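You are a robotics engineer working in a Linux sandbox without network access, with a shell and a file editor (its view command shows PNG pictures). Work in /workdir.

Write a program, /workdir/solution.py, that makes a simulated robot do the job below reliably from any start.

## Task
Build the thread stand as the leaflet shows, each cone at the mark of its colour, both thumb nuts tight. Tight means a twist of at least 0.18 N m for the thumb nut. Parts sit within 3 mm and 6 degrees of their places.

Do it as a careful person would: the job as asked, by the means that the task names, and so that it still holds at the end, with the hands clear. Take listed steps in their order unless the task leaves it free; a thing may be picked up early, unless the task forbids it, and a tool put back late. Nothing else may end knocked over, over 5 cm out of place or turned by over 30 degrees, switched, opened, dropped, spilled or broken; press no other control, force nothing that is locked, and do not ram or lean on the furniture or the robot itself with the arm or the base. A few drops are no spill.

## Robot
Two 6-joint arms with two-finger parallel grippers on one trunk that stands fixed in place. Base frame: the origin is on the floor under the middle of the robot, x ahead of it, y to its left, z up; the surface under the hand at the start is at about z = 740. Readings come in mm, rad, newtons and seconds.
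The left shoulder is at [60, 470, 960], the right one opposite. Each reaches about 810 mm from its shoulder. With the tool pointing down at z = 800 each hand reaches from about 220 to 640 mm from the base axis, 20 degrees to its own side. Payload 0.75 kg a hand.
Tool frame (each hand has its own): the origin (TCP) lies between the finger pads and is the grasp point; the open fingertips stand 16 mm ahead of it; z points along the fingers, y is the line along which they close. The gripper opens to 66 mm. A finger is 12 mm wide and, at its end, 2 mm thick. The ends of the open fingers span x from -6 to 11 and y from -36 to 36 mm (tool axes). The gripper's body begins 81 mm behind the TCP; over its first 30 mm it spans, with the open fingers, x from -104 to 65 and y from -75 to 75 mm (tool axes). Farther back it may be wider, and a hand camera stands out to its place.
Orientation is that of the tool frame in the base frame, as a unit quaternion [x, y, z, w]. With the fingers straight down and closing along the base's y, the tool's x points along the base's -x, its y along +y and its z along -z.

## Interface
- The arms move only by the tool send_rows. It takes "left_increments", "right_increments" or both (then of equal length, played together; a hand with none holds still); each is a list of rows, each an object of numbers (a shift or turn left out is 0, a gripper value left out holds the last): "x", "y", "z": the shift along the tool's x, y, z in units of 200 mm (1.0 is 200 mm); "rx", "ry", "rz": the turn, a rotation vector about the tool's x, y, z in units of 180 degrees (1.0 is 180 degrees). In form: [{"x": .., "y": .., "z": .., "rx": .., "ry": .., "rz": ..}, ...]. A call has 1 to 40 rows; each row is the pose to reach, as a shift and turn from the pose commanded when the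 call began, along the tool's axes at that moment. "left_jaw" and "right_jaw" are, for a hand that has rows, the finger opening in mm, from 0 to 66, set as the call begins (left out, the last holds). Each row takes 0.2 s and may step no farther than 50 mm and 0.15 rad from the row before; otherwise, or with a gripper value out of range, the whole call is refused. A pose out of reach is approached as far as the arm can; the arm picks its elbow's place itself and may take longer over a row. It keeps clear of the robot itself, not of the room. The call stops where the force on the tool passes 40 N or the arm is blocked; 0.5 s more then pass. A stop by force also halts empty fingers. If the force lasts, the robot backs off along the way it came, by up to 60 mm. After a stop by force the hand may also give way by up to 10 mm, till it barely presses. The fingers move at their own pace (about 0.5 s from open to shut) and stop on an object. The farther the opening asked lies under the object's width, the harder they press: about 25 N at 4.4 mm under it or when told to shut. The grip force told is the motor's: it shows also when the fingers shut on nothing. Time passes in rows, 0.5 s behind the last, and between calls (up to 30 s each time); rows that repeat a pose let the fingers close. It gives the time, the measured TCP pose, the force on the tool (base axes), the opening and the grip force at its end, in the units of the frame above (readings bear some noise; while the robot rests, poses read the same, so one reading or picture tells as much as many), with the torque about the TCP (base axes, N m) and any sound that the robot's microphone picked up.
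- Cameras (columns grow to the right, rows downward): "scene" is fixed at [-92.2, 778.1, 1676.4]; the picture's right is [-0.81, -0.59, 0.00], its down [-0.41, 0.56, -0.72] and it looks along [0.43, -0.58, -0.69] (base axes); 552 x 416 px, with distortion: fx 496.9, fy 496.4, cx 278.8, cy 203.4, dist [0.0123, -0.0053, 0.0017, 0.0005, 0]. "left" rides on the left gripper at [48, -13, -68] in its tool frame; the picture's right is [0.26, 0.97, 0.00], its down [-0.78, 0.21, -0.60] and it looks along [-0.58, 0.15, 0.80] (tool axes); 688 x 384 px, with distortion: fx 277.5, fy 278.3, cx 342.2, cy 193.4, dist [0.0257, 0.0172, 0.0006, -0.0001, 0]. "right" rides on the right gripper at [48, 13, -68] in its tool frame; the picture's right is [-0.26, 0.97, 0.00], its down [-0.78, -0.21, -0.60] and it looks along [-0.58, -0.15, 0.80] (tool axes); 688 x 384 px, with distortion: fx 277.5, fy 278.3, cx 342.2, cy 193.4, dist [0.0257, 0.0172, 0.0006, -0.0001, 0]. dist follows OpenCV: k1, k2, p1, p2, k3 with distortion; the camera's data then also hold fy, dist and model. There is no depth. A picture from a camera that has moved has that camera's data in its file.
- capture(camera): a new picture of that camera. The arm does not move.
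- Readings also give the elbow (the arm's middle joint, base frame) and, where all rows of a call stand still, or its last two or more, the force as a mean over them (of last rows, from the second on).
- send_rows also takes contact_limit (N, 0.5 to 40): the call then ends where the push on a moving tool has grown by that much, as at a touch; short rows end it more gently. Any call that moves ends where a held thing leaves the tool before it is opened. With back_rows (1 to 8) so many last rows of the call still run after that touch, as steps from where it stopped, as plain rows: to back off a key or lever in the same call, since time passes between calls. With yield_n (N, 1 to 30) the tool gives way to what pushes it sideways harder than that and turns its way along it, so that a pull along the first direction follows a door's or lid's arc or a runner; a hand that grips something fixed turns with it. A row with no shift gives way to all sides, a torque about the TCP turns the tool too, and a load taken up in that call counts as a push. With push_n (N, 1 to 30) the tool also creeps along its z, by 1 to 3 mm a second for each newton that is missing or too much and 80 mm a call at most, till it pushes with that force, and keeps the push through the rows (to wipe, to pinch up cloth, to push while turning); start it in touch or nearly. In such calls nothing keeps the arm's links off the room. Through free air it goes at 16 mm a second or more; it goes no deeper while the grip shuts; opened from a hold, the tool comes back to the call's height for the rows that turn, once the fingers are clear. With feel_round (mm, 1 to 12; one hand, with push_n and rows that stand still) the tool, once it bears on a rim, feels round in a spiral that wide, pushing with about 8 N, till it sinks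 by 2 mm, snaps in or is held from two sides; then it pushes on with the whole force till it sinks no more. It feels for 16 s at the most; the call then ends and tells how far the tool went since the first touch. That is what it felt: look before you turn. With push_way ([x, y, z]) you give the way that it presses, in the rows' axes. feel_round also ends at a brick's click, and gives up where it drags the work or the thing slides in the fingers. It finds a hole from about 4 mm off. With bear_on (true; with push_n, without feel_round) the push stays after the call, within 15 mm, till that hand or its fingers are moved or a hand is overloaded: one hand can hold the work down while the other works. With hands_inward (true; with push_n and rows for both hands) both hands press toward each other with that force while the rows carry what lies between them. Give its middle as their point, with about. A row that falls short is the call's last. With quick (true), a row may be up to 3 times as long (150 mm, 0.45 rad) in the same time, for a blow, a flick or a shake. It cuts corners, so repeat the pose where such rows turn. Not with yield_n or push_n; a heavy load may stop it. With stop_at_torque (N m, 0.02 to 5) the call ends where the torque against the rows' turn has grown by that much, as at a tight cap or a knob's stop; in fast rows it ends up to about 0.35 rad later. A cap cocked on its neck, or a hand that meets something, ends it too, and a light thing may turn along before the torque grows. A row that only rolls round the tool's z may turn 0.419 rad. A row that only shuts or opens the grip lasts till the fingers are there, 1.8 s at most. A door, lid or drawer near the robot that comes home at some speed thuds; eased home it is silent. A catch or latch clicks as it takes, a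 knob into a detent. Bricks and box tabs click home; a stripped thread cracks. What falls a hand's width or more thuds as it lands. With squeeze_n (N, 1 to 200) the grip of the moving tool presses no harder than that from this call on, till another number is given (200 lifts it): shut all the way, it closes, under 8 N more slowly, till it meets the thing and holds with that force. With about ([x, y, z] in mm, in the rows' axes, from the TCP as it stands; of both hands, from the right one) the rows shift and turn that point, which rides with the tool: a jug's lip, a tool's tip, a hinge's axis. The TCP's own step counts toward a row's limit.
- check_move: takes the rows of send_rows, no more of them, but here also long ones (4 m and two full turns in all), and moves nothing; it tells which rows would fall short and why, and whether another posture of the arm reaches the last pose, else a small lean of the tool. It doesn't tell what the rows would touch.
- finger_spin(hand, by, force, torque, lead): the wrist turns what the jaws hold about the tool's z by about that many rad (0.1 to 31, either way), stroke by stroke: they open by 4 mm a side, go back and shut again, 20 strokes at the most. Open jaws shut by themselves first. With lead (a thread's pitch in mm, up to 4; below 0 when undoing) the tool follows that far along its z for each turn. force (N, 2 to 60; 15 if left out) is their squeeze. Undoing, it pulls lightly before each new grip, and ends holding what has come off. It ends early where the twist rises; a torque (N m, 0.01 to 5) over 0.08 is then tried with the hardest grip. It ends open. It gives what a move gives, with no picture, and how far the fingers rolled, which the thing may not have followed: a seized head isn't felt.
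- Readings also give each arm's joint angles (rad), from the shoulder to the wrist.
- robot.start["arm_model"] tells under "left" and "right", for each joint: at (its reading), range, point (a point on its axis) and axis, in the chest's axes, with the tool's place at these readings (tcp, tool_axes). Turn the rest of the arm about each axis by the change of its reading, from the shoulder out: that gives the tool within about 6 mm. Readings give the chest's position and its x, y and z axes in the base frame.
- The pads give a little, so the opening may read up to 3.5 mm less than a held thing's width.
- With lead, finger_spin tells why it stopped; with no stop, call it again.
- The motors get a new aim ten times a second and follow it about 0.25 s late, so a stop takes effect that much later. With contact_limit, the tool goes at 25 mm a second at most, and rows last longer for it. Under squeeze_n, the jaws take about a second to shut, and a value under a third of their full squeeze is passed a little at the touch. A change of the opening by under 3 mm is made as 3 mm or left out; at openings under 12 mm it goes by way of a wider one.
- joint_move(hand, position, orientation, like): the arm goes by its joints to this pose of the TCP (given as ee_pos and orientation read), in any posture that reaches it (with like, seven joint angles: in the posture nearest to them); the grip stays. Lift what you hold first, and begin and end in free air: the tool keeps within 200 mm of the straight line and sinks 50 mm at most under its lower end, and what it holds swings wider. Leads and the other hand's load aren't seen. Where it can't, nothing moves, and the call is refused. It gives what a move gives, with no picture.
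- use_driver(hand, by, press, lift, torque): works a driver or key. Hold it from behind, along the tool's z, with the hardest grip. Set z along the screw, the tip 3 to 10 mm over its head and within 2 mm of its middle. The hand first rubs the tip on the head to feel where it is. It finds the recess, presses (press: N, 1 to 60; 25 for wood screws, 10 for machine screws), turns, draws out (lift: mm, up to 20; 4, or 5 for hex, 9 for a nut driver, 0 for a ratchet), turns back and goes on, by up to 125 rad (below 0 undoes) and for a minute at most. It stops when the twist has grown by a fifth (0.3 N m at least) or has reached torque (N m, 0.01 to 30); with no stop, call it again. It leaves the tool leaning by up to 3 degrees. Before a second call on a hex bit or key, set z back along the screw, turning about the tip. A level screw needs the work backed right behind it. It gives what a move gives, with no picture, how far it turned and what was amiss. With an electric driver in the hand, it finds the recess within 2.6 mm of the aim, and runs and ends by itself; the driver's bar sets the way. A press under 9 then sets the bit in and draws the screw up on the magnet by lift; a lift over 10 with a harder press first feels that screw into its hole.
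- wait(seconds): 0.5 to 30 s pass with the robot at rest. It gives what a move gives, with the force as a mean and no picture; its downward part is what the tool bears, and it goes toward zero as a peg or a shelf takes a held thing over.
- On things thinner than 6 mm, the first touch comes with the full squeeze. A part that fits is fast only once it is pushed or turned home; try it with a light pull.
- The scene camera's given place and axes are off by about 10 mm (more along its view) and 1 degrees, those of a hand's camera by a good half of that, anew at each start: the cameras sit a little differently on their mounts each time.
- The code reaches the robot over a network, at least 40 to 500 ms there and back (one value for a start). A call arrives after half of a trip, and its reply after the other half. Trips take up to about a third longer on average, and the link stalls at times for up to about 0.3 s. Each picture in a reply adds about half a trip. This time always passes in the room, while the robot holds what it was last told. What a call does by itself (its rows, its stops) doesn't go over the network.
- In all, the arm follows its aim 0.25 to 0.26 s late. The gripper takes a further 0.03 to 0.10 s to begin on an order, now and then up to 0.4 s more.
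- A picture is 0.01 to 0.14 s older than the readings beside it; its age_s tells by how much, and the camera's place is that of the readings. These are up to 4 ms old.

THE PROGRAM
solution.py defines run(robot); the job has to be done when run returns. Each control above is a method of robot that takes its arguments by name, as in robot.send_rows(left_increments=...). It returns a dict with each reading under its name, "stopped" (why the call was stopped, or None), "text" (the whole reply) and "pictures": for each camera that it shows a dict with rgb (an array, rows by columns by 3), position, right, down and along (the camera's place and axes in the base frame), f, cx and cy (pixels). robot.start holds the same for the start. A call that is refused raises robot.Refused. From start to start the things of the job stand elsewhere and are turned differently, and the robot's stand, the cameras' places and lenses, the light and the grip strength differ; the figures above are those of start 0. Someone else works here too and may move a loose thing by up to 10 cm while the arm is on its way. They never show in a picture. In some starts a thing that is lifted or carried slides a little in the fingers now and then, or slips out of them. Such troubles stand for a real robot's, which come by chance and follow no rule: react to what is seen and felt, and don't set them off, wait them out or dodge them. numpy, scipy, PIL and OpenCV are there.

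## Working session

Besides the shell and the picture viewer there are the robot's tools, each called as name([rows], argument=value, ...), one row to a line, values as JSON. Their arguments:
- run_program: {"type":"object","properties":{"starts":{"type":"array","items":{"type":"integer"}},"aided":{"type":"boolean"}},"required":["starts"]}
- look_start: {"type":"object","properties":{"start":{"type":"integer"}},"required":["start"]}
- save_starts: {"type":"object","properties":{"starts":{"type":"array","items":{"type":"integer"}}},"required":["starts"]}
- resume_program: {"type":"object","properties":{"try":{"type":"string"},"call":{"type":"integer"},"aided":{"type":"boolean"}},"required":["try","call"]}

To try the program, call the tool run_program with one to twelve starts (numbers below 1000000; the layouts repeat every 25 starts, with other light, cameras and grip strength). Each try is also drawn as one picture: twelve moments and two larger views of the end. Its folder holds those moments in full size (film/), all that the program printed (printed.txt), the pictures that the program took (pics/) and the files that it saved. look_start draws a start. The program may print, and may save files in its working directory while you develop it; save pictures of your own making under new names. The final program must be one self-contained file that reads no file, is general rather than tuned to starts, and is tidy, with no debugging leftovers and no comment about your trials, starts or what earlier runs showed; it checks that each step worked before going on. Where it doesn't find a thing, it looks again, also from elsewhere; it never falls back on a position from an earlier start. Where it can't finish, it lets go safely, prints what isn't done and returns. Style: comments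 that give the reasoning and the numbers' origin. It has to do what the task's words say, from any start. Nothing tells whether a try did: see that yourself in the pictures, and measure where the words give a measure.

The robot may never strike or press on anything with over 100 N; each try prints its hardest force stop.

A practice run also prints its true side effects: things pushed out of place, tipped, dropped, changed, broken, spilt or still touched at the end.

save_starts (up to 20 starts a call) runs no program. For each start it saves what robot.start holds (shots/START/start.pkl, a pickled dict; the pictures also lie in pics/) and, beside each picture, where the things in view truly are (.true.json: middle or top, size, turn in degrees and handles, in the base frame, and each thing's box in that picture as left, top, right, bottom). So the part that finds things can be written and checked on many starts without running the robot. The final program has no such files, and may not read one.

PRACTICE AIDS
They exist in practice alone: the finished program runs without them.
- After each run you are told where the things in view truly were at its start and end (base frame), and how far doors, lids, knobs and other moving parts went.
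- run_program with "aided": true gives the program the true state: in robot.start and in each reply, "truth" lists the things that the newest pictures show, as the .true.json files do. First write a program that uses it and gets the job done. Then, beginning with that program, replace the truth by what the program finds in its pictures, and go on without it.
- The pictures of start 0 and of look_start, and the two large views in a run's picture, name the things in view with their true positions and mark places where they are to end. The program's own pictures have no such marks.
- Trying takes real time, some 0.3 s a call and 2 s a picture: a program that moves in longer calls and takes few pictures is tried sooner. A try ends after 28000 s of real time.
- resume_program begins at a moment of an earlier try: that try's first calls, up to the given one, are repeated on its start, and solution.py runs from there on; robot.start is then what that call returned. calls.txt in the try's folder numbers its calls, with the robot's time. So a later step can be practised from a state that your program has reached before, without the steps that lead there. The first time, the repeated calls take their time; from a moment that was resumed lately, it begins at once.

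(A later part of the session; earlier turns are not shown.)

```bash
cd /workdir; cat src/i_handle.py
```

```text
# ----------------------------------------------------------------------------
# Handling: looking round, picking, carrying, fitting and screwing parts.
# ----------------------------------------------------------------------------

# Tool poses (x, y, z, azimuth, lean), higher than any part, whose pictures cover the work place.
SURVEY = {"left": [(300, 200, 1080, 0, 5), (420, 140, 1060, 10, 10), (440, 420, 1070, -10, 15),
                   (270, 450, 1080, -25, 0)],
          "right": [(400, -100, 1040, 45, 15), (270, -40, 1080, 10, 0), (400, -220, 1050, 10, 12),
                    (270, -260, 1060, 15, 0)]}
PARKED = {"left": (250, 560, 1060, 0, 5), "right": (250, -400, 1040, 0, 5)}

# On its place: how a part may be off by its play, or by not being quite down.
PLAY = {DISH: spread(0.5, 2, 1), HOLDER: spread(0.5, 2, 1), POST: POST_PLAY + spread(0, 2),
        CONE: spread(1.5, 2, 1), BAR: spread(2, 2, 0.4, 0.4), NUT: spread(0.7, 2, 1)}

# The twist read on a free nut is the wrist's friction, up to 0.07 N m with a noise of 0.025.
# Once the nut bears on the bar it grows by about 0.6 N m a radian; 0.18 is asked for.
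# A grip of 25 N slips at about 0.3, and then reads anything from there down.
BEARING, ENOUGH, TIGHT = 0.13, 0.24, 0.33
TURN_STEP = 0.11
PITCH, MOST_TURNS = 1.0, 11         # an M6 thread; the nut has under 7 mm to go


def tool_at(x, y, z, azimuth, lean):
    return pose((x, y, z), leaning(azimuth * DEG, lean * DEG))


class Place:
    """Where a part belongs, on a parent or on the bench (None).  The part goes on from rise mm
    higher up, finds its way in from catch mm off, and comes to rest short mm too high."""

    def __init__(self, name, kind, parent, local, rise=0.0, catch=1.0, short=0.0):
        self.name, self.kind, self.parent, self.local = name, kind, parent, local
        self.rise, self.catch, self.short = rise, catch, short
        self.part, self.done, self.faults = None, False, 0
        self.twists = []        # those read while a nut was turned here

    @property
    def pose(self):
        return self.parent.pose @ self.local if self.parent else self.local

    def gates(self, arm):
        """The points of the part that have to find their way in, one after the other.  Each
        comes with a function: the part's pose as that point enters, aimed an offset beside."""
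        return [(np.zeros(3), lambda offset: shifted(self.pose, (*offset, self.rise)))] if self.rise else []


def is_tight(twists):
    """A nut keeps the highest twist that it has been given.  Three readings have to show that,
    or the last two; the longer the fingers have been slipping, the less margin is asked."""
    bearing = sorted(twist for twist in twists if twist > BEARING)
    return sum(twists[-2:]) / 2 > TIGHT or sum(bearing[-3:]) / 3 > max(TIGHT - 0.007 * len(bearing), ENOUGH)


class Hunt:
    """Where to try next for a hole that is believed at offset 0: each try that
    meets the rim makes the offsets within catch of it less likely."""

    def __init__(self, catch):
        self.catch = catch
        self.offsets = np.dstack(np.mgrid[-14:15, -14:15]).reshape(-1, 2) * catch / 3
        self.odds = (1 + (self.offsets ** 2).sum(1) / catch ** 2 / 3) ** -2.5

    def caught(self, offsets):
        return np.exp(-(cdist(offsets, self.offsets) / self.catch) ** 4)

    def best(self):
        return self.offsets[np.argmax(self.caught(self.offsets) @ self.odds)]

    def failed(self, offsets):
        self.odds *= 1 - 0.85 * self.caught(offsets).mean(0)


class Handler(Planner):
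    def travel(self, arm, T):
        arm.find_aim()
        arm.follow(self.route(arm, arm.joints(T)))

    def park(self, arm):
        T = tool_at(*PARKED[arm.side])
        if np.linalg.norm((arm.pose - T)[:3, 3]) > 40:
            self.travel(arm, T)

    def by_nearness(self, point):
        return sorted(self.arms, key=lambda arm: np.linalg.norm(arm.shoulder[:3, 3] - point))

    def go_see(self, arm, *view):
        """Takes the arm to a vantage and looks.  Gives the shot, or None if there is no vantage."""
        T = self.vantage(arm, *view)
        if T is None:
            return None
        self.travel(arm, T)
        if arm.gap < FULL_GAP - 3 and not arm.load:
            arm.set_jaw(FULL_GAP)
        return self.look(arm)

    def inspect(self, points, distance, slant, arms=None):
        """Goes to look at these points with the first arm that has a view of them.  Gives the shot, or None."""
        for arm in arms or self.by_nearness(np.mean(points, 0)):
            self.park(arm.other)
            shot = self.go_see(arm, points, distance, slant)
            if shot:
                return shot
        return None

    def survey(self):
        """Looks over the work place with both hands.  A second survey starts afresh, from other places."""
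        shots = []
        self.belief.forget()
        for part in self.parts:
            part.lost = part is not self.leaflet
        self.park(self.right)
        for arm in self.arms:
            for place in SURVEY[arm.side]:
                other = self.random.uniform(-1, 1, 5) * (40, 50, 0, 25, 5) * min(self.setbacks, 1)
                self.travel(arm, tool_at(*place + other))
                shots.append(self.shoot(arm, fingers=True))
            self.park(arm)
        self.chart(shots)

    def seek(self):
        """Takes some looks for lost parts: at what may be one, else where they are likeliest by then."""
        points = apply(self.leaflet.pose, WORK_PLACE)
        near, followed = cdist(points, points) < 90, []
        for looks in itertools.count():
            hints = [hint for hint in self.trace()
                     if sum(np.linalg.norm(hint.mean(0) - old) < 50 for old in followed) < 4]
            if not self.lost() or looks == 10:
                return
            # From this far all of the part is in view, and the fingers are above it however it stands.
            distance = 190 + 0.8 * max(max(part.kind.high[2], part.kind.radius) for part in self.lost())
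            if hints:
                followed.append(hints[0].mean(0))
                self.inspect(hints[0], distance, self.random.uniform(18, 40))
            else:
                patch = near[np.argmax(near @ self.odds)]
                self.inspect(points[patch], max(distance, 290), self.random.uniform(15, 40))
                self.odds[patch] *= 0.6

    def pick(self, move):
        arm, part, hold, planned = move.arm, move.part, move.hold, move.part.pose

        def tool(distance):
            return backed(part.pose @ move.grip, distance)

        def still_there():
            shot = self.look(arm)
            if part not in self.known() or np.linalg.norm((part.pose - planned)[:3, 3]) > 8:
                raise Trouble(f"the {part.kind.name} has been moved")
            return part in shot.fits

        self.park(arm.other)
        if arm.gap > hold.opening + 3:
            arm.set_jaw(hold.opening)
        far = arm.joints(tool(APPROACH + 90))       # a first look, before the hand is among the things
        if in_range(far, 0.05) and self.clearance(arm, far, arm.gap, travelling=True) > 15:
            self.travel(arm, tool(APPROACH + 90))
            still_there()
        self.travel(arm, tool(APPROACH))
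        if arm.gap < hold.opening - 3:
            arm.set_jaw(hold.opening)
        seen = still_there()
        arm.way_out = arm.pose[:3, 3]
        arm.glide(tool(APPROACH / 3))
        if not (still_there() or seen):
            self.lose(part)
            raise Trouble(f"the {part.kind.name} is not in view")
        arm.glide(tool(5), 4)
        arm.settle(tool(0), hold.pinch)
        self.grip(arm, part, hold.length if abs(move.grip[2, 1]) > 0.9 else hold.width)
        # The pads centre the part and set it parallel to themselves.
        pinch, lift = pose(hold.pinch), raised(arm.pose, part.lift)
        off = untwist(inverse(arm.pose @ pinch) @ part.pose @ move.grip @ pinch) * (1, 0, 1, 0, 1, 0)
        local = pinch @ twist(off) @ inverse(move.grip @ pinch)
        slip = part.kind.slip(inverse(local) @ pinch)
        part.rest(arm, local, slip / 30, slip, 0)
        arm.load, arm.held_gap, arm.pinch, arm.way_out = part, arm.gap, hold.pinch, lift[:3, 3]
        arm.glide(lift, 5, free=False)
        arm.way_out = None
        self.look(arm)

    def grip(self, arm, part, width):
        arm.set_jaw(0)
        if not -4 < arm.gap - width < 2:       # the pads give by up to 3.5 mm
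            raise Trouble(f"the fingers missed the {part.kind.name}")

    def face(self, arm, place):
        """Of the turns about its axis that leave the load the same, takes the best for this place as its own."""
        part = arm.load
        scores, grips = self.rate(arm, part.kind, place.pose[None], inverse(part.local)[None], place.rise)
        if scores[0, 0] == -np.inf:
            raise Trouble(f"the {part.kind.name} cannot be set down as it is held")
        part.rename(inverse(grips[0, 0] @ part.local))
        part.held_at(part.local)

    def witnesses(self, arm, place):
        """The hand's own camera looks down along a post, and can hardly tell a slide in the fingers from
        a swing.  So the other hand watches from the side, if it can get there.  Gives a list of it, or none."""
        points = apply(place.pose, np.outer((25, 60, 100, 140, POST_TOP), UP))
        with contextlib.suppress(Trouble):
            if place.kind is POST and place.rise and any(
                    self.go_see(arm.other, points, distance, 60, arm.pose[:3, 1]) for distance in (270, 360)):
                return [arm.other]
        return []

    def put(self, arm, place):
        part, planned, offset = arm.load, place.pose, (0, 0)

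        def tool(height):
            return shifted(place.pose, (*offset, height)) @ inverse(part.local)

        def off_place():
            return (part.pose - place.pose)[:3, 3]

        def watch():
            for eye in eyes:
                self.look(eye)

        self.park(arm.other)
        self.face(arm, place)
        self.travel(arm, tool(place.rise + 22))
        self.look(arm)
        eyes = self.witnesses(arm, place) + [arm]
        if place.parent and (place.parent not in self.known() or np.linalg.norm((place.pose - planned)[:3, 3]) > 8):
            raise Trouble(f"the {place.parent.kind.name} has been moved")
        arm.way_out = tool(place.rise + 22)[:3, 3]
        for hole, entry in place.gates(arm):
            self.thread(arm, hole, entry, place.catch, watch)
        if place.rise and place.catch < 2:      # a snug part shows where its pin truly is
            offset = off_place()[:2]
        height, last = off_place()[2], place.short + 4
        for height in np.linspace(height, last, int(np.ceil((height - last) / 25)) + 1)[1:] if height > last else []:
            arm.glide(tool(height), 5, free=False)
        for press, allowed in ((1.5, 3.5), (5.0, 10.0 + 4 * self.setbacks)):      # let go a little high, it drops home
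            arm.glide(tool(place.short - press), 2.5, free=False)
            watch()
            highest = (apply(part.pose, part.kind.outline) - apply(place.pose, part.kind.outline))[:, 2].max()
            if highest < place.short + allowed:
                return self.release(arm, place)
        raise Trouble(f"the {part.kind.name} does not go down")

    def thread(self, arm, hole, entry, catch, watch):
        """Taps until this point of the load has gone in by half the depth of a tap, and not down beside its way in."""
        part, hunt = arm.load, Hunt(catch)
        for _ in range(12):
            offset = hunt.best()
            beside = arm.tap(entry(offset) @ inverse(part.local), apply(part.local, hole), 0.4 * catch)
            watch()
            off = apply(part.pose, hole) - apply(entry((0, 0)), hole)
            if off[2] < -TAP / 2 and np.linalg.norm(off[:2]) < catch + 4:
                return
            hunt.failed([offset + beside, off[:2]])
            arm.glide(raised(arm.pose, TAP - off[2]), 4, free=False)
            watch()
        raise Trouble(f"the {part.kind.name} does not go on")

    def release(self, arm, place):
        part, way_out = arm.load, backed(arm.pose, APPROACH)
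        self.seat(part, place)
        arm.load, arm.way_out = None, way_out[:3, 3]
        arm.set_jaw(arm.opening)
        arm.glide(way_out, 7)
        arm.way_out = None
        self.look(arm)

    def seat(self, part, place):
        """Takes a part that has left the fingers to be on this place, till pictures tell better."""
        if part.fallen:
            part.rest(None, part.pose, part.kind.askew(3), part.kind.askew(3), LIFT)
        elif place.parent is None:
            level = standing(*part.pose[:2, 3], part.kind.lowest(place.pose), yaw_of(part.pose))
            part.stand(level, part.kind.level(2 + 10 * tilt_of(part.pose)))
        else:
            local, play = inverse(place.parent.pose) @ raised(place.pose, place.short), PLAY[part.kind]
            part.rest(place.parent, local, play / 2, play, place.rise + 16)
            part.place, place.part, place.twists = place, part, []
            self.foot.loosen(FOOT.level(0.5))

    def stroke(self, arm, nut):
        """Tool poses about a nut's foot for one clockwise stroke.  The fingers point straight down
        if the arm reaches that far; else they lean, and the whole hand swings round the nut."""
        angles = np.arange(20, -21, -1) * TURN_STEP
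        azimuth = np.arctan2(*(nut.pose - arm.shoulder)[1::-1, 3])
        for lean in np.array([0, 15, 20, 25, 30, 35, 40]) * DEG:
            grips = pose((13 + 5 * np.sin(lean)) * UP, leaning(azimuth + angles, lean)) @ pose(-11 * UP)
            q = arm.joints(np.array([shifted(grips, nut.pose[:3, 3] + height * UP) for height in (-7, 0, 45)]))
            good = (in_range(q, 0.05) & (np.abs(q[..., 3]) < 1.1)).all(0)
            good &= self.clearance(arm, q[1], HOLDS[NUT].opening, [nut]) > NARROW
            within = np.abs(angles) < np.abs(angles[~good]).min(initial=np.inf)
            if within.sum() * TURN_STEP > 1.6:
                return grips[within]
        raise Trouble(f"the {arm.side} arm cannot turn the {nut.kind.name}")

    def tighten(self, place):
        """Screws a nut down stroke by stroke, till the twist shows that it is tight.  Once it bears, the
        twist is read after each row, and the fingers grip anew before they can work their way off it."""
        nut, twists = place.part, place.twists
        arm = self.by_nearness(nut.pose[:3, 3])[0]
        grips, done = self.stroke(arm, nut), 0

        def tools(height=0.0):
            return shifted(grips, nut.pose[:3, 3] + height * UP)

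        self.park(arm.other)
        self.travel(arm, tools(40)[0])
        arm.set_jaw(HOLDS[NUT].opening)
        if nut not in self.look(arm).fits:
            raise Trouble(f"the {nut.kind.name} is not in view")
        arm.way_out = arm.pose[:3, 3]
        arm.glide(tools(4)[0], 6)
        for _ in range(int(2 * np.pi * MOST_TURNS / (TURN_STEP * (len(grips) - 1)))):
            if done:
                arm.follow(arm.joints(tools(2))[done::-1])
            self.look(arm)
            arm.settle(tools()[0], 11 * UP)
            self.grip(arm, nut, HOLDS[NUT].width)
            path, done, slow = arm.joints(tools()) - arm.joints(tools()[0]) + arm.q, 0, 0
            while done < len(path) - 1 and slow < 6 and not is_tight(twists):
                rows = path[done + 1:][:4 if max(twists[-4:], default=0) < BEARING else 1]
                arm.follow(rows, free=False)
                twists.append(arm.torque[2])
                done, slow = done + len(rows), slow + (len(rows) == 1)
            arm.way_out = tools(40)[done][:3, 3]
            arm.set_jaw(arm.opening)
            nut.local = raised(nut.local, -PITCH * done * TURN_STEP / (2 * np.pi))
            nut.loosen(spread(0.2, 0.5))
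            if is_tight(twists):
                break
        arm.glide(tools(40)[done], 6)
        arm.way_out = None
        if not is_tight(twists):
            raise Trouble(f"the {nut.kind.name} does not get tight")
```

```bash
cd /workdir; cat src/j_job.py
```

```text
# ----------------------------------------------------------------------------
# The job: the leaflet's steps, and what to do when one of them fails.
# ----------------------------------------------------------------------------

SEAT = 16.3         # the height on the foot at which dishes and posts come to rest
STUD = POST_TOP - POST_SHOULDER
NUT_SHORT = 6.6     # a nut slides onto the stud's plain tip; this much is left to screw
MOST_SETBACKS, MOST_ACTIONS = 10, 160       # setbacks in a row; the job takes about 50 actions


class Span(Place):
    """The bar's place.  The posts have some play, so it is reckoned from where their tops are."""

    def __init__(self, foot, posts):
        super().__init__("the guide bar", BAR, foot, None, STUD)
        self.posts = posts

    def points(self, height):
        return np.array([apply((place.part or place).pose, height * UP) for place in self.posts])

    @staticmethod
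    def level(left, right):
        return standing(*(left + right) / 2, np.arctan2(right[0] - left[0], left[1] - right[1]))

    @property
    def pose(self):
        return self.level(*self.points(POST_SHOULDER))

    def gates(self, arm):
        """The studs need not be quite as far apart as the holes.  So the bar dips toward the arm, by
        nearly two taps' depth over its length: that end goes on first and can then draw its post along."""
        near = int(arm.side == "right")
        dip = turn(0, -0.95 * TAP / SOCKETS[near])

        def gate(end):
            hole = np.array([0, SOCKETS[end], 0])

            def entry(offset):
                tips = self.points(POST_TOP)
                tips[end, :2] += offset
                return pose(tips[end], self.level(*tips)[:3, :3] @ dip) @ pose(-hole)

            return hole, entry

        return [gate(near), gate(1 - near)]


class Job(Handler):
    def __init__(self, robot):
        super().__init__(robot)

        def on_foot(kind, sides, ys, seat, top, catch):
            return [Place(f"the {side} {kind.name}", kind, self.foot, pose((0, y, seat)), top - seat, catch)
                    for side, y in zip(sides, ys)]

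        three, two = ("left", "middle", "right"), ("left", "right")
        dishes = on_foot(DISH, three, SPINDLES, SEAT, SPINDLE_TOP, 1.0)
        holders = on_foot(HOLDER, three, SPINDLES, SEAT + HUB_TOP, SPINDLE_TOP, 1.0)
        posts = on_foot(POST, two, SOCKETS, SEAT, SOCKET_TOP, 1.8)
        self.cones = on_foot(CONE, three, SPINDLES, SEAT + 3, SPINDLE_TOP, 4.0)
        self.span = Span(self.foot, posts)
        self.nuts = [Place(f"the {side} {NUT.name}", NUT, self.bar, pose((0, y, BAR_TOP)), STUD - BAR_TOP, 1.0, NUT_SHORT)
                     for side, y in zip(two, SOCKETS)]
        # Within a step of the leaflet the tall parts go on from the right, away from the arm that brings them.
        self.steps = [dishes, holders, *([place] for place in posts[::-1] + self.cones[::-1]), [self.span], self.nuts]
        self.places = sum(self.steps, [])
        self.surveyed = self.nuts_out = False
        self.goals = []         # where the part in the hand is to go, once for each try

    def open_places(self):
        step = next((step for step in self.steps if not all(place.done for place in step)), [])
        return [place for place in step if not place.done]

    def loose(self, kind):
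        return [part for part in self.known() if part.kind is kind and part.place not in self.places]

    def before(self, goal):
        """Poses for the loose parts that will be on the stand by the time of this place."""
        earlier = [place for place in self.places[:self.places.index(goal)] if not place.part and place.kind is not goal.kind]
        return {part: place.pose for kind in HOLDS
                for part, place in zip(self.loose(kind), (place for place in earlier if place.kind is kind))}

    def cone_for(self, place):
        """Pairs the loose cones with the free marks so that the colours, as logarithms, differ least."""
        free, cones = [spot for spot in range(3) if not self.cones[spot].part], self.loose(CONE)
        for part, spot, points in ([(self.foot, spot, MARKS[spot] - (1, 0, 0)) for spot in free]
                                   + [(cone, 0, [(0, 0, 180), (40, 0, 60), (-40, 0, 60)]) for cone in cones]):
            if part.colour(spot) is None:
                self.inspect(apply(part.pose, points), self.random.uniform(150, 200), self.random.uniform(45, 60))
        colours = [self.foot.colour(spot) for spot in free] + [cone.colour() for cone in cones]
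        if len(cones) < len(free) or any(colour is None for colour in colours):
            raise Trouble("the colours of cones and marks are not all seen")
        unlike = cdist(*np.split(np.log(np.array(colours) + 15), 2), "sqeuclidean")
        order = min(itertools.permutations(range(len(free))), key=lambda order: np.trace(unlike[:, order]))
        return cones[order[free.index(self.cones.index(place))]]

    def direct(self, parts, places):
        """The best move of one of these parts to one of these places, with that place."""
        poses, rise = np.array([place.pose for place in places]), max((place.rise for place in places), default=0)
        options = [(move, place) for part in parts for move, place in zip(self.moves(part, poses, rise), places) if move]
        return max(options, key=lambda option: option[0].score, default=None)

    def toward(self, part, place, meanwhile=()):
        return self.relays(part, place.pose[None], place.rise, meanwhile)

    def aside(self, move):
        return move and (move, Place("a free spot", move.part.kind, None, move.goal))

    def bring_out_nut(self):
        """The nuts lie behind the foot, where the finished stand will bar the way.  Gives a
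        move to a spot from which a hand can take one to its stud later, if needed."""
        later, nuts = self.before(self.nuts[0]), self.loose(NUT)
        for place in self.nuts:
            with self.supposing(later):
                ready = self.direct(nuts, [place])
            if ready and ready[0].score > 9:
                nuts.remove(ready[0].part)
                continue
            move = best_of(move for nut in nuts for move in self.toward(nut, place, later))
            if move and move.score > (ready[0].score + 3 if ready else 0):
                return self.aside(move)
            if ready:
                nuts.remove(ready[0].part)
        with self.supposing(later):     # what is left can change hands later, if some hand can get at it
            nuts = [nut for nut in nuts if not self.direct([nut], self.nuts)]
        return self.aside(best_of(move for nut in nuts for place in self.nuts for move in self.toward(nut, place, later)))

    def clear_way(self, parts, places):
        """A move that takes a cone, or a small part, out of the way of these parts to these places."""
        options = []
        for other in self.loose(CONE) + self.loose(NUT) + self.loose(HOLDER):
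            with self.without(other):
                if other in parts or not self.direct(parts, places):
                    continue
            goal = next(place for place in self.places if place.kind is other.kind and not place.part)
            for move in self.toward(other, goal, self.before(goal)):
                with self.supposing({other: move.goal}):
                    then = self.direct(parts, places)
                if then:
                    move.score = min(move.score, then[0].score) + 0.2 * (move.score + then[0].score)
                    options.append(move)
        return self.aside(best_of(options))

    def shunt(self, parts, places):
        """A move of a part from its spindle to an open one that these parts
        cannot reach, if one of them can then take its place."""
        for old in self.places:
            if old.kind is places[0].kind and old.kind in (DISH, HOLDER) and old.part:
                with self.without(old.part):
                    then = self.direct(parts, [old])
                found = then and self.direct([old.part], places)
                if found:
                    found[0].score = min(found[0].score, then[0].score) - 3     # it takes one more fit
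                    yield found

    def shelves(self, part, arms, sway=0.0):
        """The places where a part can wait upright."""
        if part.kind is BAR:
            return [Place("its rests", BAR, None, raised(self.rests.pose, REST_TOP))]
        if part.kind is POST:
            slots = [Place("the rack", POST, self.rack, pose((x, 0, RACK_FLOOR)), RACK_LIFT - 16, 1.8) for x in RACK_SLOTS]
            return [slot for slot in slots if self.distance(apply(slot.pose, [100 * UP]), 30, [part])[0] > 10]
        return [Place("a free spot", part.kind, None, T) for T in self.spots(part, [arms], 120, 0, sway)]

    def righting(self, part, places):
        """A move that stands a fallen part up.  The hand can turn it by little more than a right angle,
        and not toward every side, so it may first have to be laid down another way round."""
        sway = 9 / max(2 * part.kind.radius, part.kind.high[2])     # let go, it tips home by 9 mm at most
        goals = [place for place in places if place.kind is POST is part.kind] + self.shelves(part, self.arms, sway)
        found = self.direct([part], goals)
        if found and found[0].score > 3 or not goals:
            return found
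        poses = np.array([goal.pose for goal in goals[:16]])
        other = best_of(self.relays(part, poses, LIFT, (), part.kind.lies[1] * DEG, sway))
        if not found and (not other or other.score < 0):
            found = self.clear_way([part], goals[:16])
        return self.aside(other) if other and (not found or other.score > found[0].score + 3) else found

    def next_move(self, places):
        kind = places[0].kind
        for part in self.known():
            found = part.fallen and part.kind in FALLEN_HOLDS and self.righting(part, places)
            if found:
                return found
        parts = [self.cone_for(places[0])] if kind is CONE else self.loose(kind)
        if kind is POST and not self.nuts_out:
            found = self.bring_out_nut()
            if found:
                return found
            self.nuts_out = True
        found = self.direct(parts, places)
        if found and found[0].score > 4:
            return found
        relays = [move for part in parts for place in places if kind not in (POST, BAR) for move in self.toward(part, place)]
        detours = [self.aside(best_of(relays)), *self.shunt(parts, places)]
        if not found and not any(detours):
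            return self.clear_way(parts, places)
        # A tight grip is worth a detour if that is much better.
        return max(filter(None, [found, *detours]), key=lambda option: option[0].score + 4 * (option is found))

    def refuge(self, arm):
        """Where to set down a load that cannot go on its place, so that it can be gripped anew."""
        part = arm.load
        beds = [Place("a free spot", part.kind, None, T) for tilt in part.kind.lies[:2][-1:]
                for T in self.spots(part, [[arm]], 200, tilt * DEG)]
        for places in (self.shelves(part, [arm]), beds):
            poses = np.array([place.pose for place in places]).reshape(-1, 4, 4)
            scores = self.rate(arm, part.kind, poses, inverse(part.local)[None], LIFT)[0][:, 0]
            scores -= np.linalg.norm((poses - part.pose)[:, :3, 3], axis=1) / 60
            if scores.max(initial=-np.inf) > -np.inf:
                return places[scores.argmax()]
        raise Trouble(f"there is no room for the {part.kind.name}")

    def seated(self, place):
        """Whether pictures show the part on its place, well within the 3 mm and 6 degrees allowed."""
        part, middle, fits = place.part, place.kind.high[2] / 2 * UP, []
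        for slant in (60, 45, 70, 35):      # it takes one clear view or two fair ones
            shot = self.inspect(apply(part.pose, part.kind.outline[::5] * (1.3, 1, 1) + 3 * UP),
                                150 + 1.2 * part.kind.high.max(), slant)
            fits += [shot.fits[part]] if shot and part in shot.fits else []
            if len(fits) == 2 or fits and fits[0].support > SURE:
                off = inverse(place.pose) @ part.pose
                return np.linalg.norm(apply(off, middle) - middle) < 2.4 and tilt_of(off) < 4.5 * DEG
        self.lose(part)
        raise Trouble(f"{place.name} is not seen on its place")

    def finish(self, place):
        """Checks a part that has been put on.  One that sits badly is taken up and put on again,
        twice at most: if it then still looks the same, the fault is likelier in the measuring."""
        if place.kind is NUT and not is_tight(place.twists):
            self.tighten(place)
        if self.seated(place) or place.faults == 2:
            place.done, self.setbacks = True, 0
            return
        place.faults += 1
        again = place.kind is not NUT and self.direct([place.part], [place])
        if again:
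            self.fetch(*again)

    def fetch(self, move, place):
        if place is self.span:      # the hand will not see both studs while it holds the bar
            for tip in place.points(POST_TOP):
                self.inspect([tip + 3 * UP], 190, 50, [move.arm])
        self.goals = [place, place]
        self.pick(move)

    def advance(self):
        """Takes the next action, going by the state of things alone."""
        loaded, places = [arm for arm in self.arms if arm.load], self.open_places()
        if not self.surveyed:
            self.survey()
            self.surveyed = True
        if self.lost() and (not loaded or self.foot.lost):
            self.seek()
            for part in self.known():
                self.claim(part)
        if loaded:
            self.put(loaded[0], self.goals.pop() if self.goals and not self.foot.lost else self.refuge(loaded[0]))
        elif self.foot.lost or self.lost() and self.setbacks < 3:     # later it may come to light as others go
            raise Trouble(f"the {self.lost()[0].kind.name} is not found")
        elif any(place.part for place in places):
            self.finish(next(place for place in places if place.part))
        else:
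            found = self.next_move(places)
            if not found:
                raise Trouble(f"no way is found to bring {places[0].name}")
            self.fetch(*found)

    def claim(self, part):
        """Whether a loose part is on an open place, or over its pin, and is then taken to sit there."""
        for place in self.open_places():
            off = (part.pose - place.pose)[:3, 3]
            if (place.kind is part.kind and not (place.part or part.place or part.fallen)
                    and np.linalg.norm(off[:2]) < 4 and -5 < off[2] < place.rise + 25):
                self.seat(part, place)
                return True
        return False

    def trace(self):
        """A lost part may also be on an open place after all, if the last shots show one there."""
        for part, place in itertools.product(self.lost(), self.open_places()):
            T = raised(place.pose, place.short)
            if (part.lost and part.kind is place.kind and not place.part and not self.foot.lost
                    and self.confirm(self.trail, part.kind, T, PLAY[part.kind])[0] > SURE):
                part.stand(T, spread())
                self.seat(part, place)
        return super().trace()

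    def withdraw(self, arm):
        """After a setback: takes stock of the fingers, and leaves the way the hand came in."""
        if arm.dropped():
            part, arm.load = arm.load, None
            if not self.claim(part):
                self.lose(part)
        if not arm.load and arm.gap < arm.opening - 3:
            arm.set_jaw(arm.opening)
        if arm.way_out is not None:
            goal, arm.way_out = pose(arm.way_out, arm.pose[:3, :3]), None
            arm.glide(goal, 5, free=False)
            self.look(arm)

    def attempt(self, action, *arguments):
        """Runs an action, and gets the hands clear if it fails."""
        try:
            action(*arguments)
        except (Trouble, self.left.robot.Refused) as trouble:
            print(f"Setback: {trouble}")
            self.setbacks += 1
            for arm in self.arms:
                with contextlib.suppress(Trouble, arm.robot.Refused):
                    self.withdraw(arm)

    def build(self):
        for _ in range(MOST_ACTIONS):
            if self.open_places() and self.setbacks < MOST_SETBACKS:
                self.attempt(self.advance)
        for arm in self.arms * 3:
            if arm.load:
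                self.attempt(lambda: self.put(arm, self.refuge(arm)))
            self.attempt(self.park, arm)
        left = [place.name for place in self.places if not place.done]
        print("Not done: " + ", ".join(left) if left else "The thread stand is built and both thumb nuts are tight.")
        for place in self.places:
            if place.done and place.faults == 2:
                print(f"It is not certain that {place.name} sits right.")


def run(robot):
    Job(robot).build()
```

```bash
cd /workdir; cat src/a_geometry.py; ls runs | tail -14
```

```text
import contextlib
import itertools

import cv2
import numpy as np
from scipy.sparse.csgraph import dijkstra
from scipy.spatial.distance import cdist
from scipy.spatial.transform import Rotation
from scipy.stats import qmc


# ----------------------------------------------------------------------------
# Poses and the arm's kinematics.  Lengths are mm, angles rad, poses 4 x 4.
# ----------------------------------------------------------------------------

TABLE_Z = 740.0
UP = np.array([0.0, 0.0, 1.0])
DEG = np.pi / 180

# Link lengths and joint ranges as robot.start["arm_model"] gives them.  Elbow and
# wrist stay bent a little: straight (0.196 and 0 rad), they would lose a freedom.
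UPPER_ARM = np.array([59.55, 0.0, 300.0])
FOREARM = 300.0
WRIST_TO_TCP = 199.8
JOINT_LOW = np.array([-3.054, -1.815, 0.27, -3.054, 0.12, -3.054])
JOINT_HIGH = np.array([3.054, 1.222, 3.107, 3.054, 2.199, 3.054])


def unit(v):
    return v / np.maximum(np.linalg.norm(v, axis=-1, keepdims=True), 1e-12)


def wrap(angle, period=2 * np.pi):
    return (angle + period / 2) % period - period / 2


def turn(axis, angle):
    """Rotation matrices about base axis 0, 1 or 2; angle may be an array."""
    c, s = np.cos(angle), np.sin(angle)
    i, j = (axis + 1) % 3, (axis + 2) % 3
    R = np.zeros(np.shape(angle) + (3, 3))
    R[..., axis, axis] = 1
    R[..., i, i], R[..., i, j], R[..., j, i], R[..., j, j] = c, -s, s, c
    return R


def pose(p=(0, 0, 0), R=np.eye(3)):
    p, R = np.asarray(p, float), np.asarray(R)
    T = np.zeros(np.broadcast_shapes(p.shape[:-1], R.shape[:-2]) + (4, 4))
    T[..., :3, :3], T[..., :3, 3], T[..., 3, 3] = R, p, 1
    return T


def inverse(T):
    Rt = np.swapaxes(T[..., :3, :3], -1, -2)
    return pose(-(Rt @ T[..., :3, 3:])[..., 0], Rt)


def apply(T, points):
    return np.asarray(points, float) @ np.swapaxes(T[..., :3, :3], -1, -2) + (
        T[:3, 3] if T.ndim == 2 else T[..., None, :3, 3])


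def twist(v):
    """The pose that lies a small shift v[:3] and turn v[3:] from the origin."""
    return pose(v[:3], Rotation.from_rotvec(v[3:]).as_matrix())


def untwist(T):
    return np.r_[T[:3, 3], Rotation.from_matrix(T[:3, :3]).as_rotvec()]


def adjoint(T):
    """Carries a twist from the frame T to the frame in which T is given."""
    R = T[:3, :3]
    return np.block([[R, np.cross(T[:3, 3], R.T).T], [np.zeros((3, 3)), R]])


def shifted(T, by):
    return pose(T[..., :3, 3] + by, T[..., :3, :3])


def raised(T, height):
    return shifted(T, np.multiply.outer(height, UP))


def backed(T, distance):
    """A tool pose, drawn back along its fingers."""
    return T @ pose(np.multiply.outer(distance, -UP))


def standing(x, y, z, yaw=0.0):
    return pose(np.stack(np.broadcast_arrays(x, y, z), -1), turn(2, yaw))


def yaw_of(T):
    return np.arctan2(T[1, 0], T[0, 0])


def tilt_of(T):
    return np.arccos(np.clip(T[2, 2], -1, 1))


def leaning(azimuth, lean):
    """Tool axes with the closing line level and the fingers pointing down,
    leaned toward the azimuth.  The camera is on the side they lean away from."""
    return turn(2, azimuth) @ turn(1, np.pi - np.asarray(lean))


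def link_poses(q):
    """Elbow, wrist and tool pose in the shoulder's frame, for joint angles (..., 6)."""
    upper = turn(2, q[..., 0]) @ turn(1, q[..., 1])
    fore = upper @ turn(1, q[..., 2])
    tool = fore @ turn(2, q[..., 3]) @ turn(1, q[..., 4]) @ turn(2, q[..., 5])
    elbow = upper @ UPPER_ARM
    wrist = elbow + FOREARM * fore[..., 2]
    return elbow, wrist, pose(wrist + WRIST_TO_TCP * tool[..., 2], tool)


def forward(q):
    return link_poses(q)[2]


def joints_for(T):
    """Joint angles for tool poses in the shoulder's frame, with the wrist pitched
    down.  Beyond the reach the arm comes out straight, which is out of range."""
    w = T[..., :3, 3] - WRIST_TO_TCP * T[..., :3, 2]
    upper, crank = np.linalg.norm(UPPER_ARM), np.arctan2(UPPER_ARM[0], UPPER_ARM[2])
    bend = np.arccos(np.clip(((w * w).sum(-1) - upper ** 2 - FOREARM ** 2) / (2 * upper * FOREARM), -1, 1))
    waist = np.arctan2(w[..., 1], w[..., 0])
    shoulder = (np.arctan2(np.hypot(w[..., 0], w[..., 1]), w[..., 2]) - crank
                - np.arctan2(FOREARM * np.sin(bend), upper + FOREARM * np.cos(bend)))
    fore = turn(2, waist) @ turn(1, shoulder + bend + crank)
    M = np.swapaxes(fore, -1, -2) @ T[..., :3, :3]
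    return np.stack([waist, shoulder, bend + crank, np.arctan2(M[..., 1, 2], M[..., 0, 2]),
                     np.arccos(np.clip(M[..., 2, 2], -1, 1)),
                     np.arctan2(M[..., 2, 1], -M[..., 2, 0])], -1)


def in_range(q, margin=0.0):
    return ((q > JOINT_LOW + margin) & (q < JOINT_HIGH - margin)).all(-1)


def jacobian(q):
    """The tool's twist, in its own frame, for each joint's turn."""
    moved = inverse(forward(q)) @ forward(q + 1e-4 * np.eye(6))
    return np.c_[moved[:, :3, 3], Rotation.from_matrix(moved[:, :3, :3]).as_rotvec()].T / 1e-4


def polyline(corners, count):
    """count points on each leg of a line through the corners, with the last corner."""
    corners = np.asarray(corners, float)
    legs = [np.linspace(a, b, count, endpoint=False) for a, b in zip(corners, corners[1:])]
    return np.vstack(legs + [corners[-1:]])
021_start10
021_start4
022_start10
022_start13
022_start14
022_start15
022_start16
022_start17
022_start18
022_start19
022_start26
022_start27
022_start3
022_start4
```

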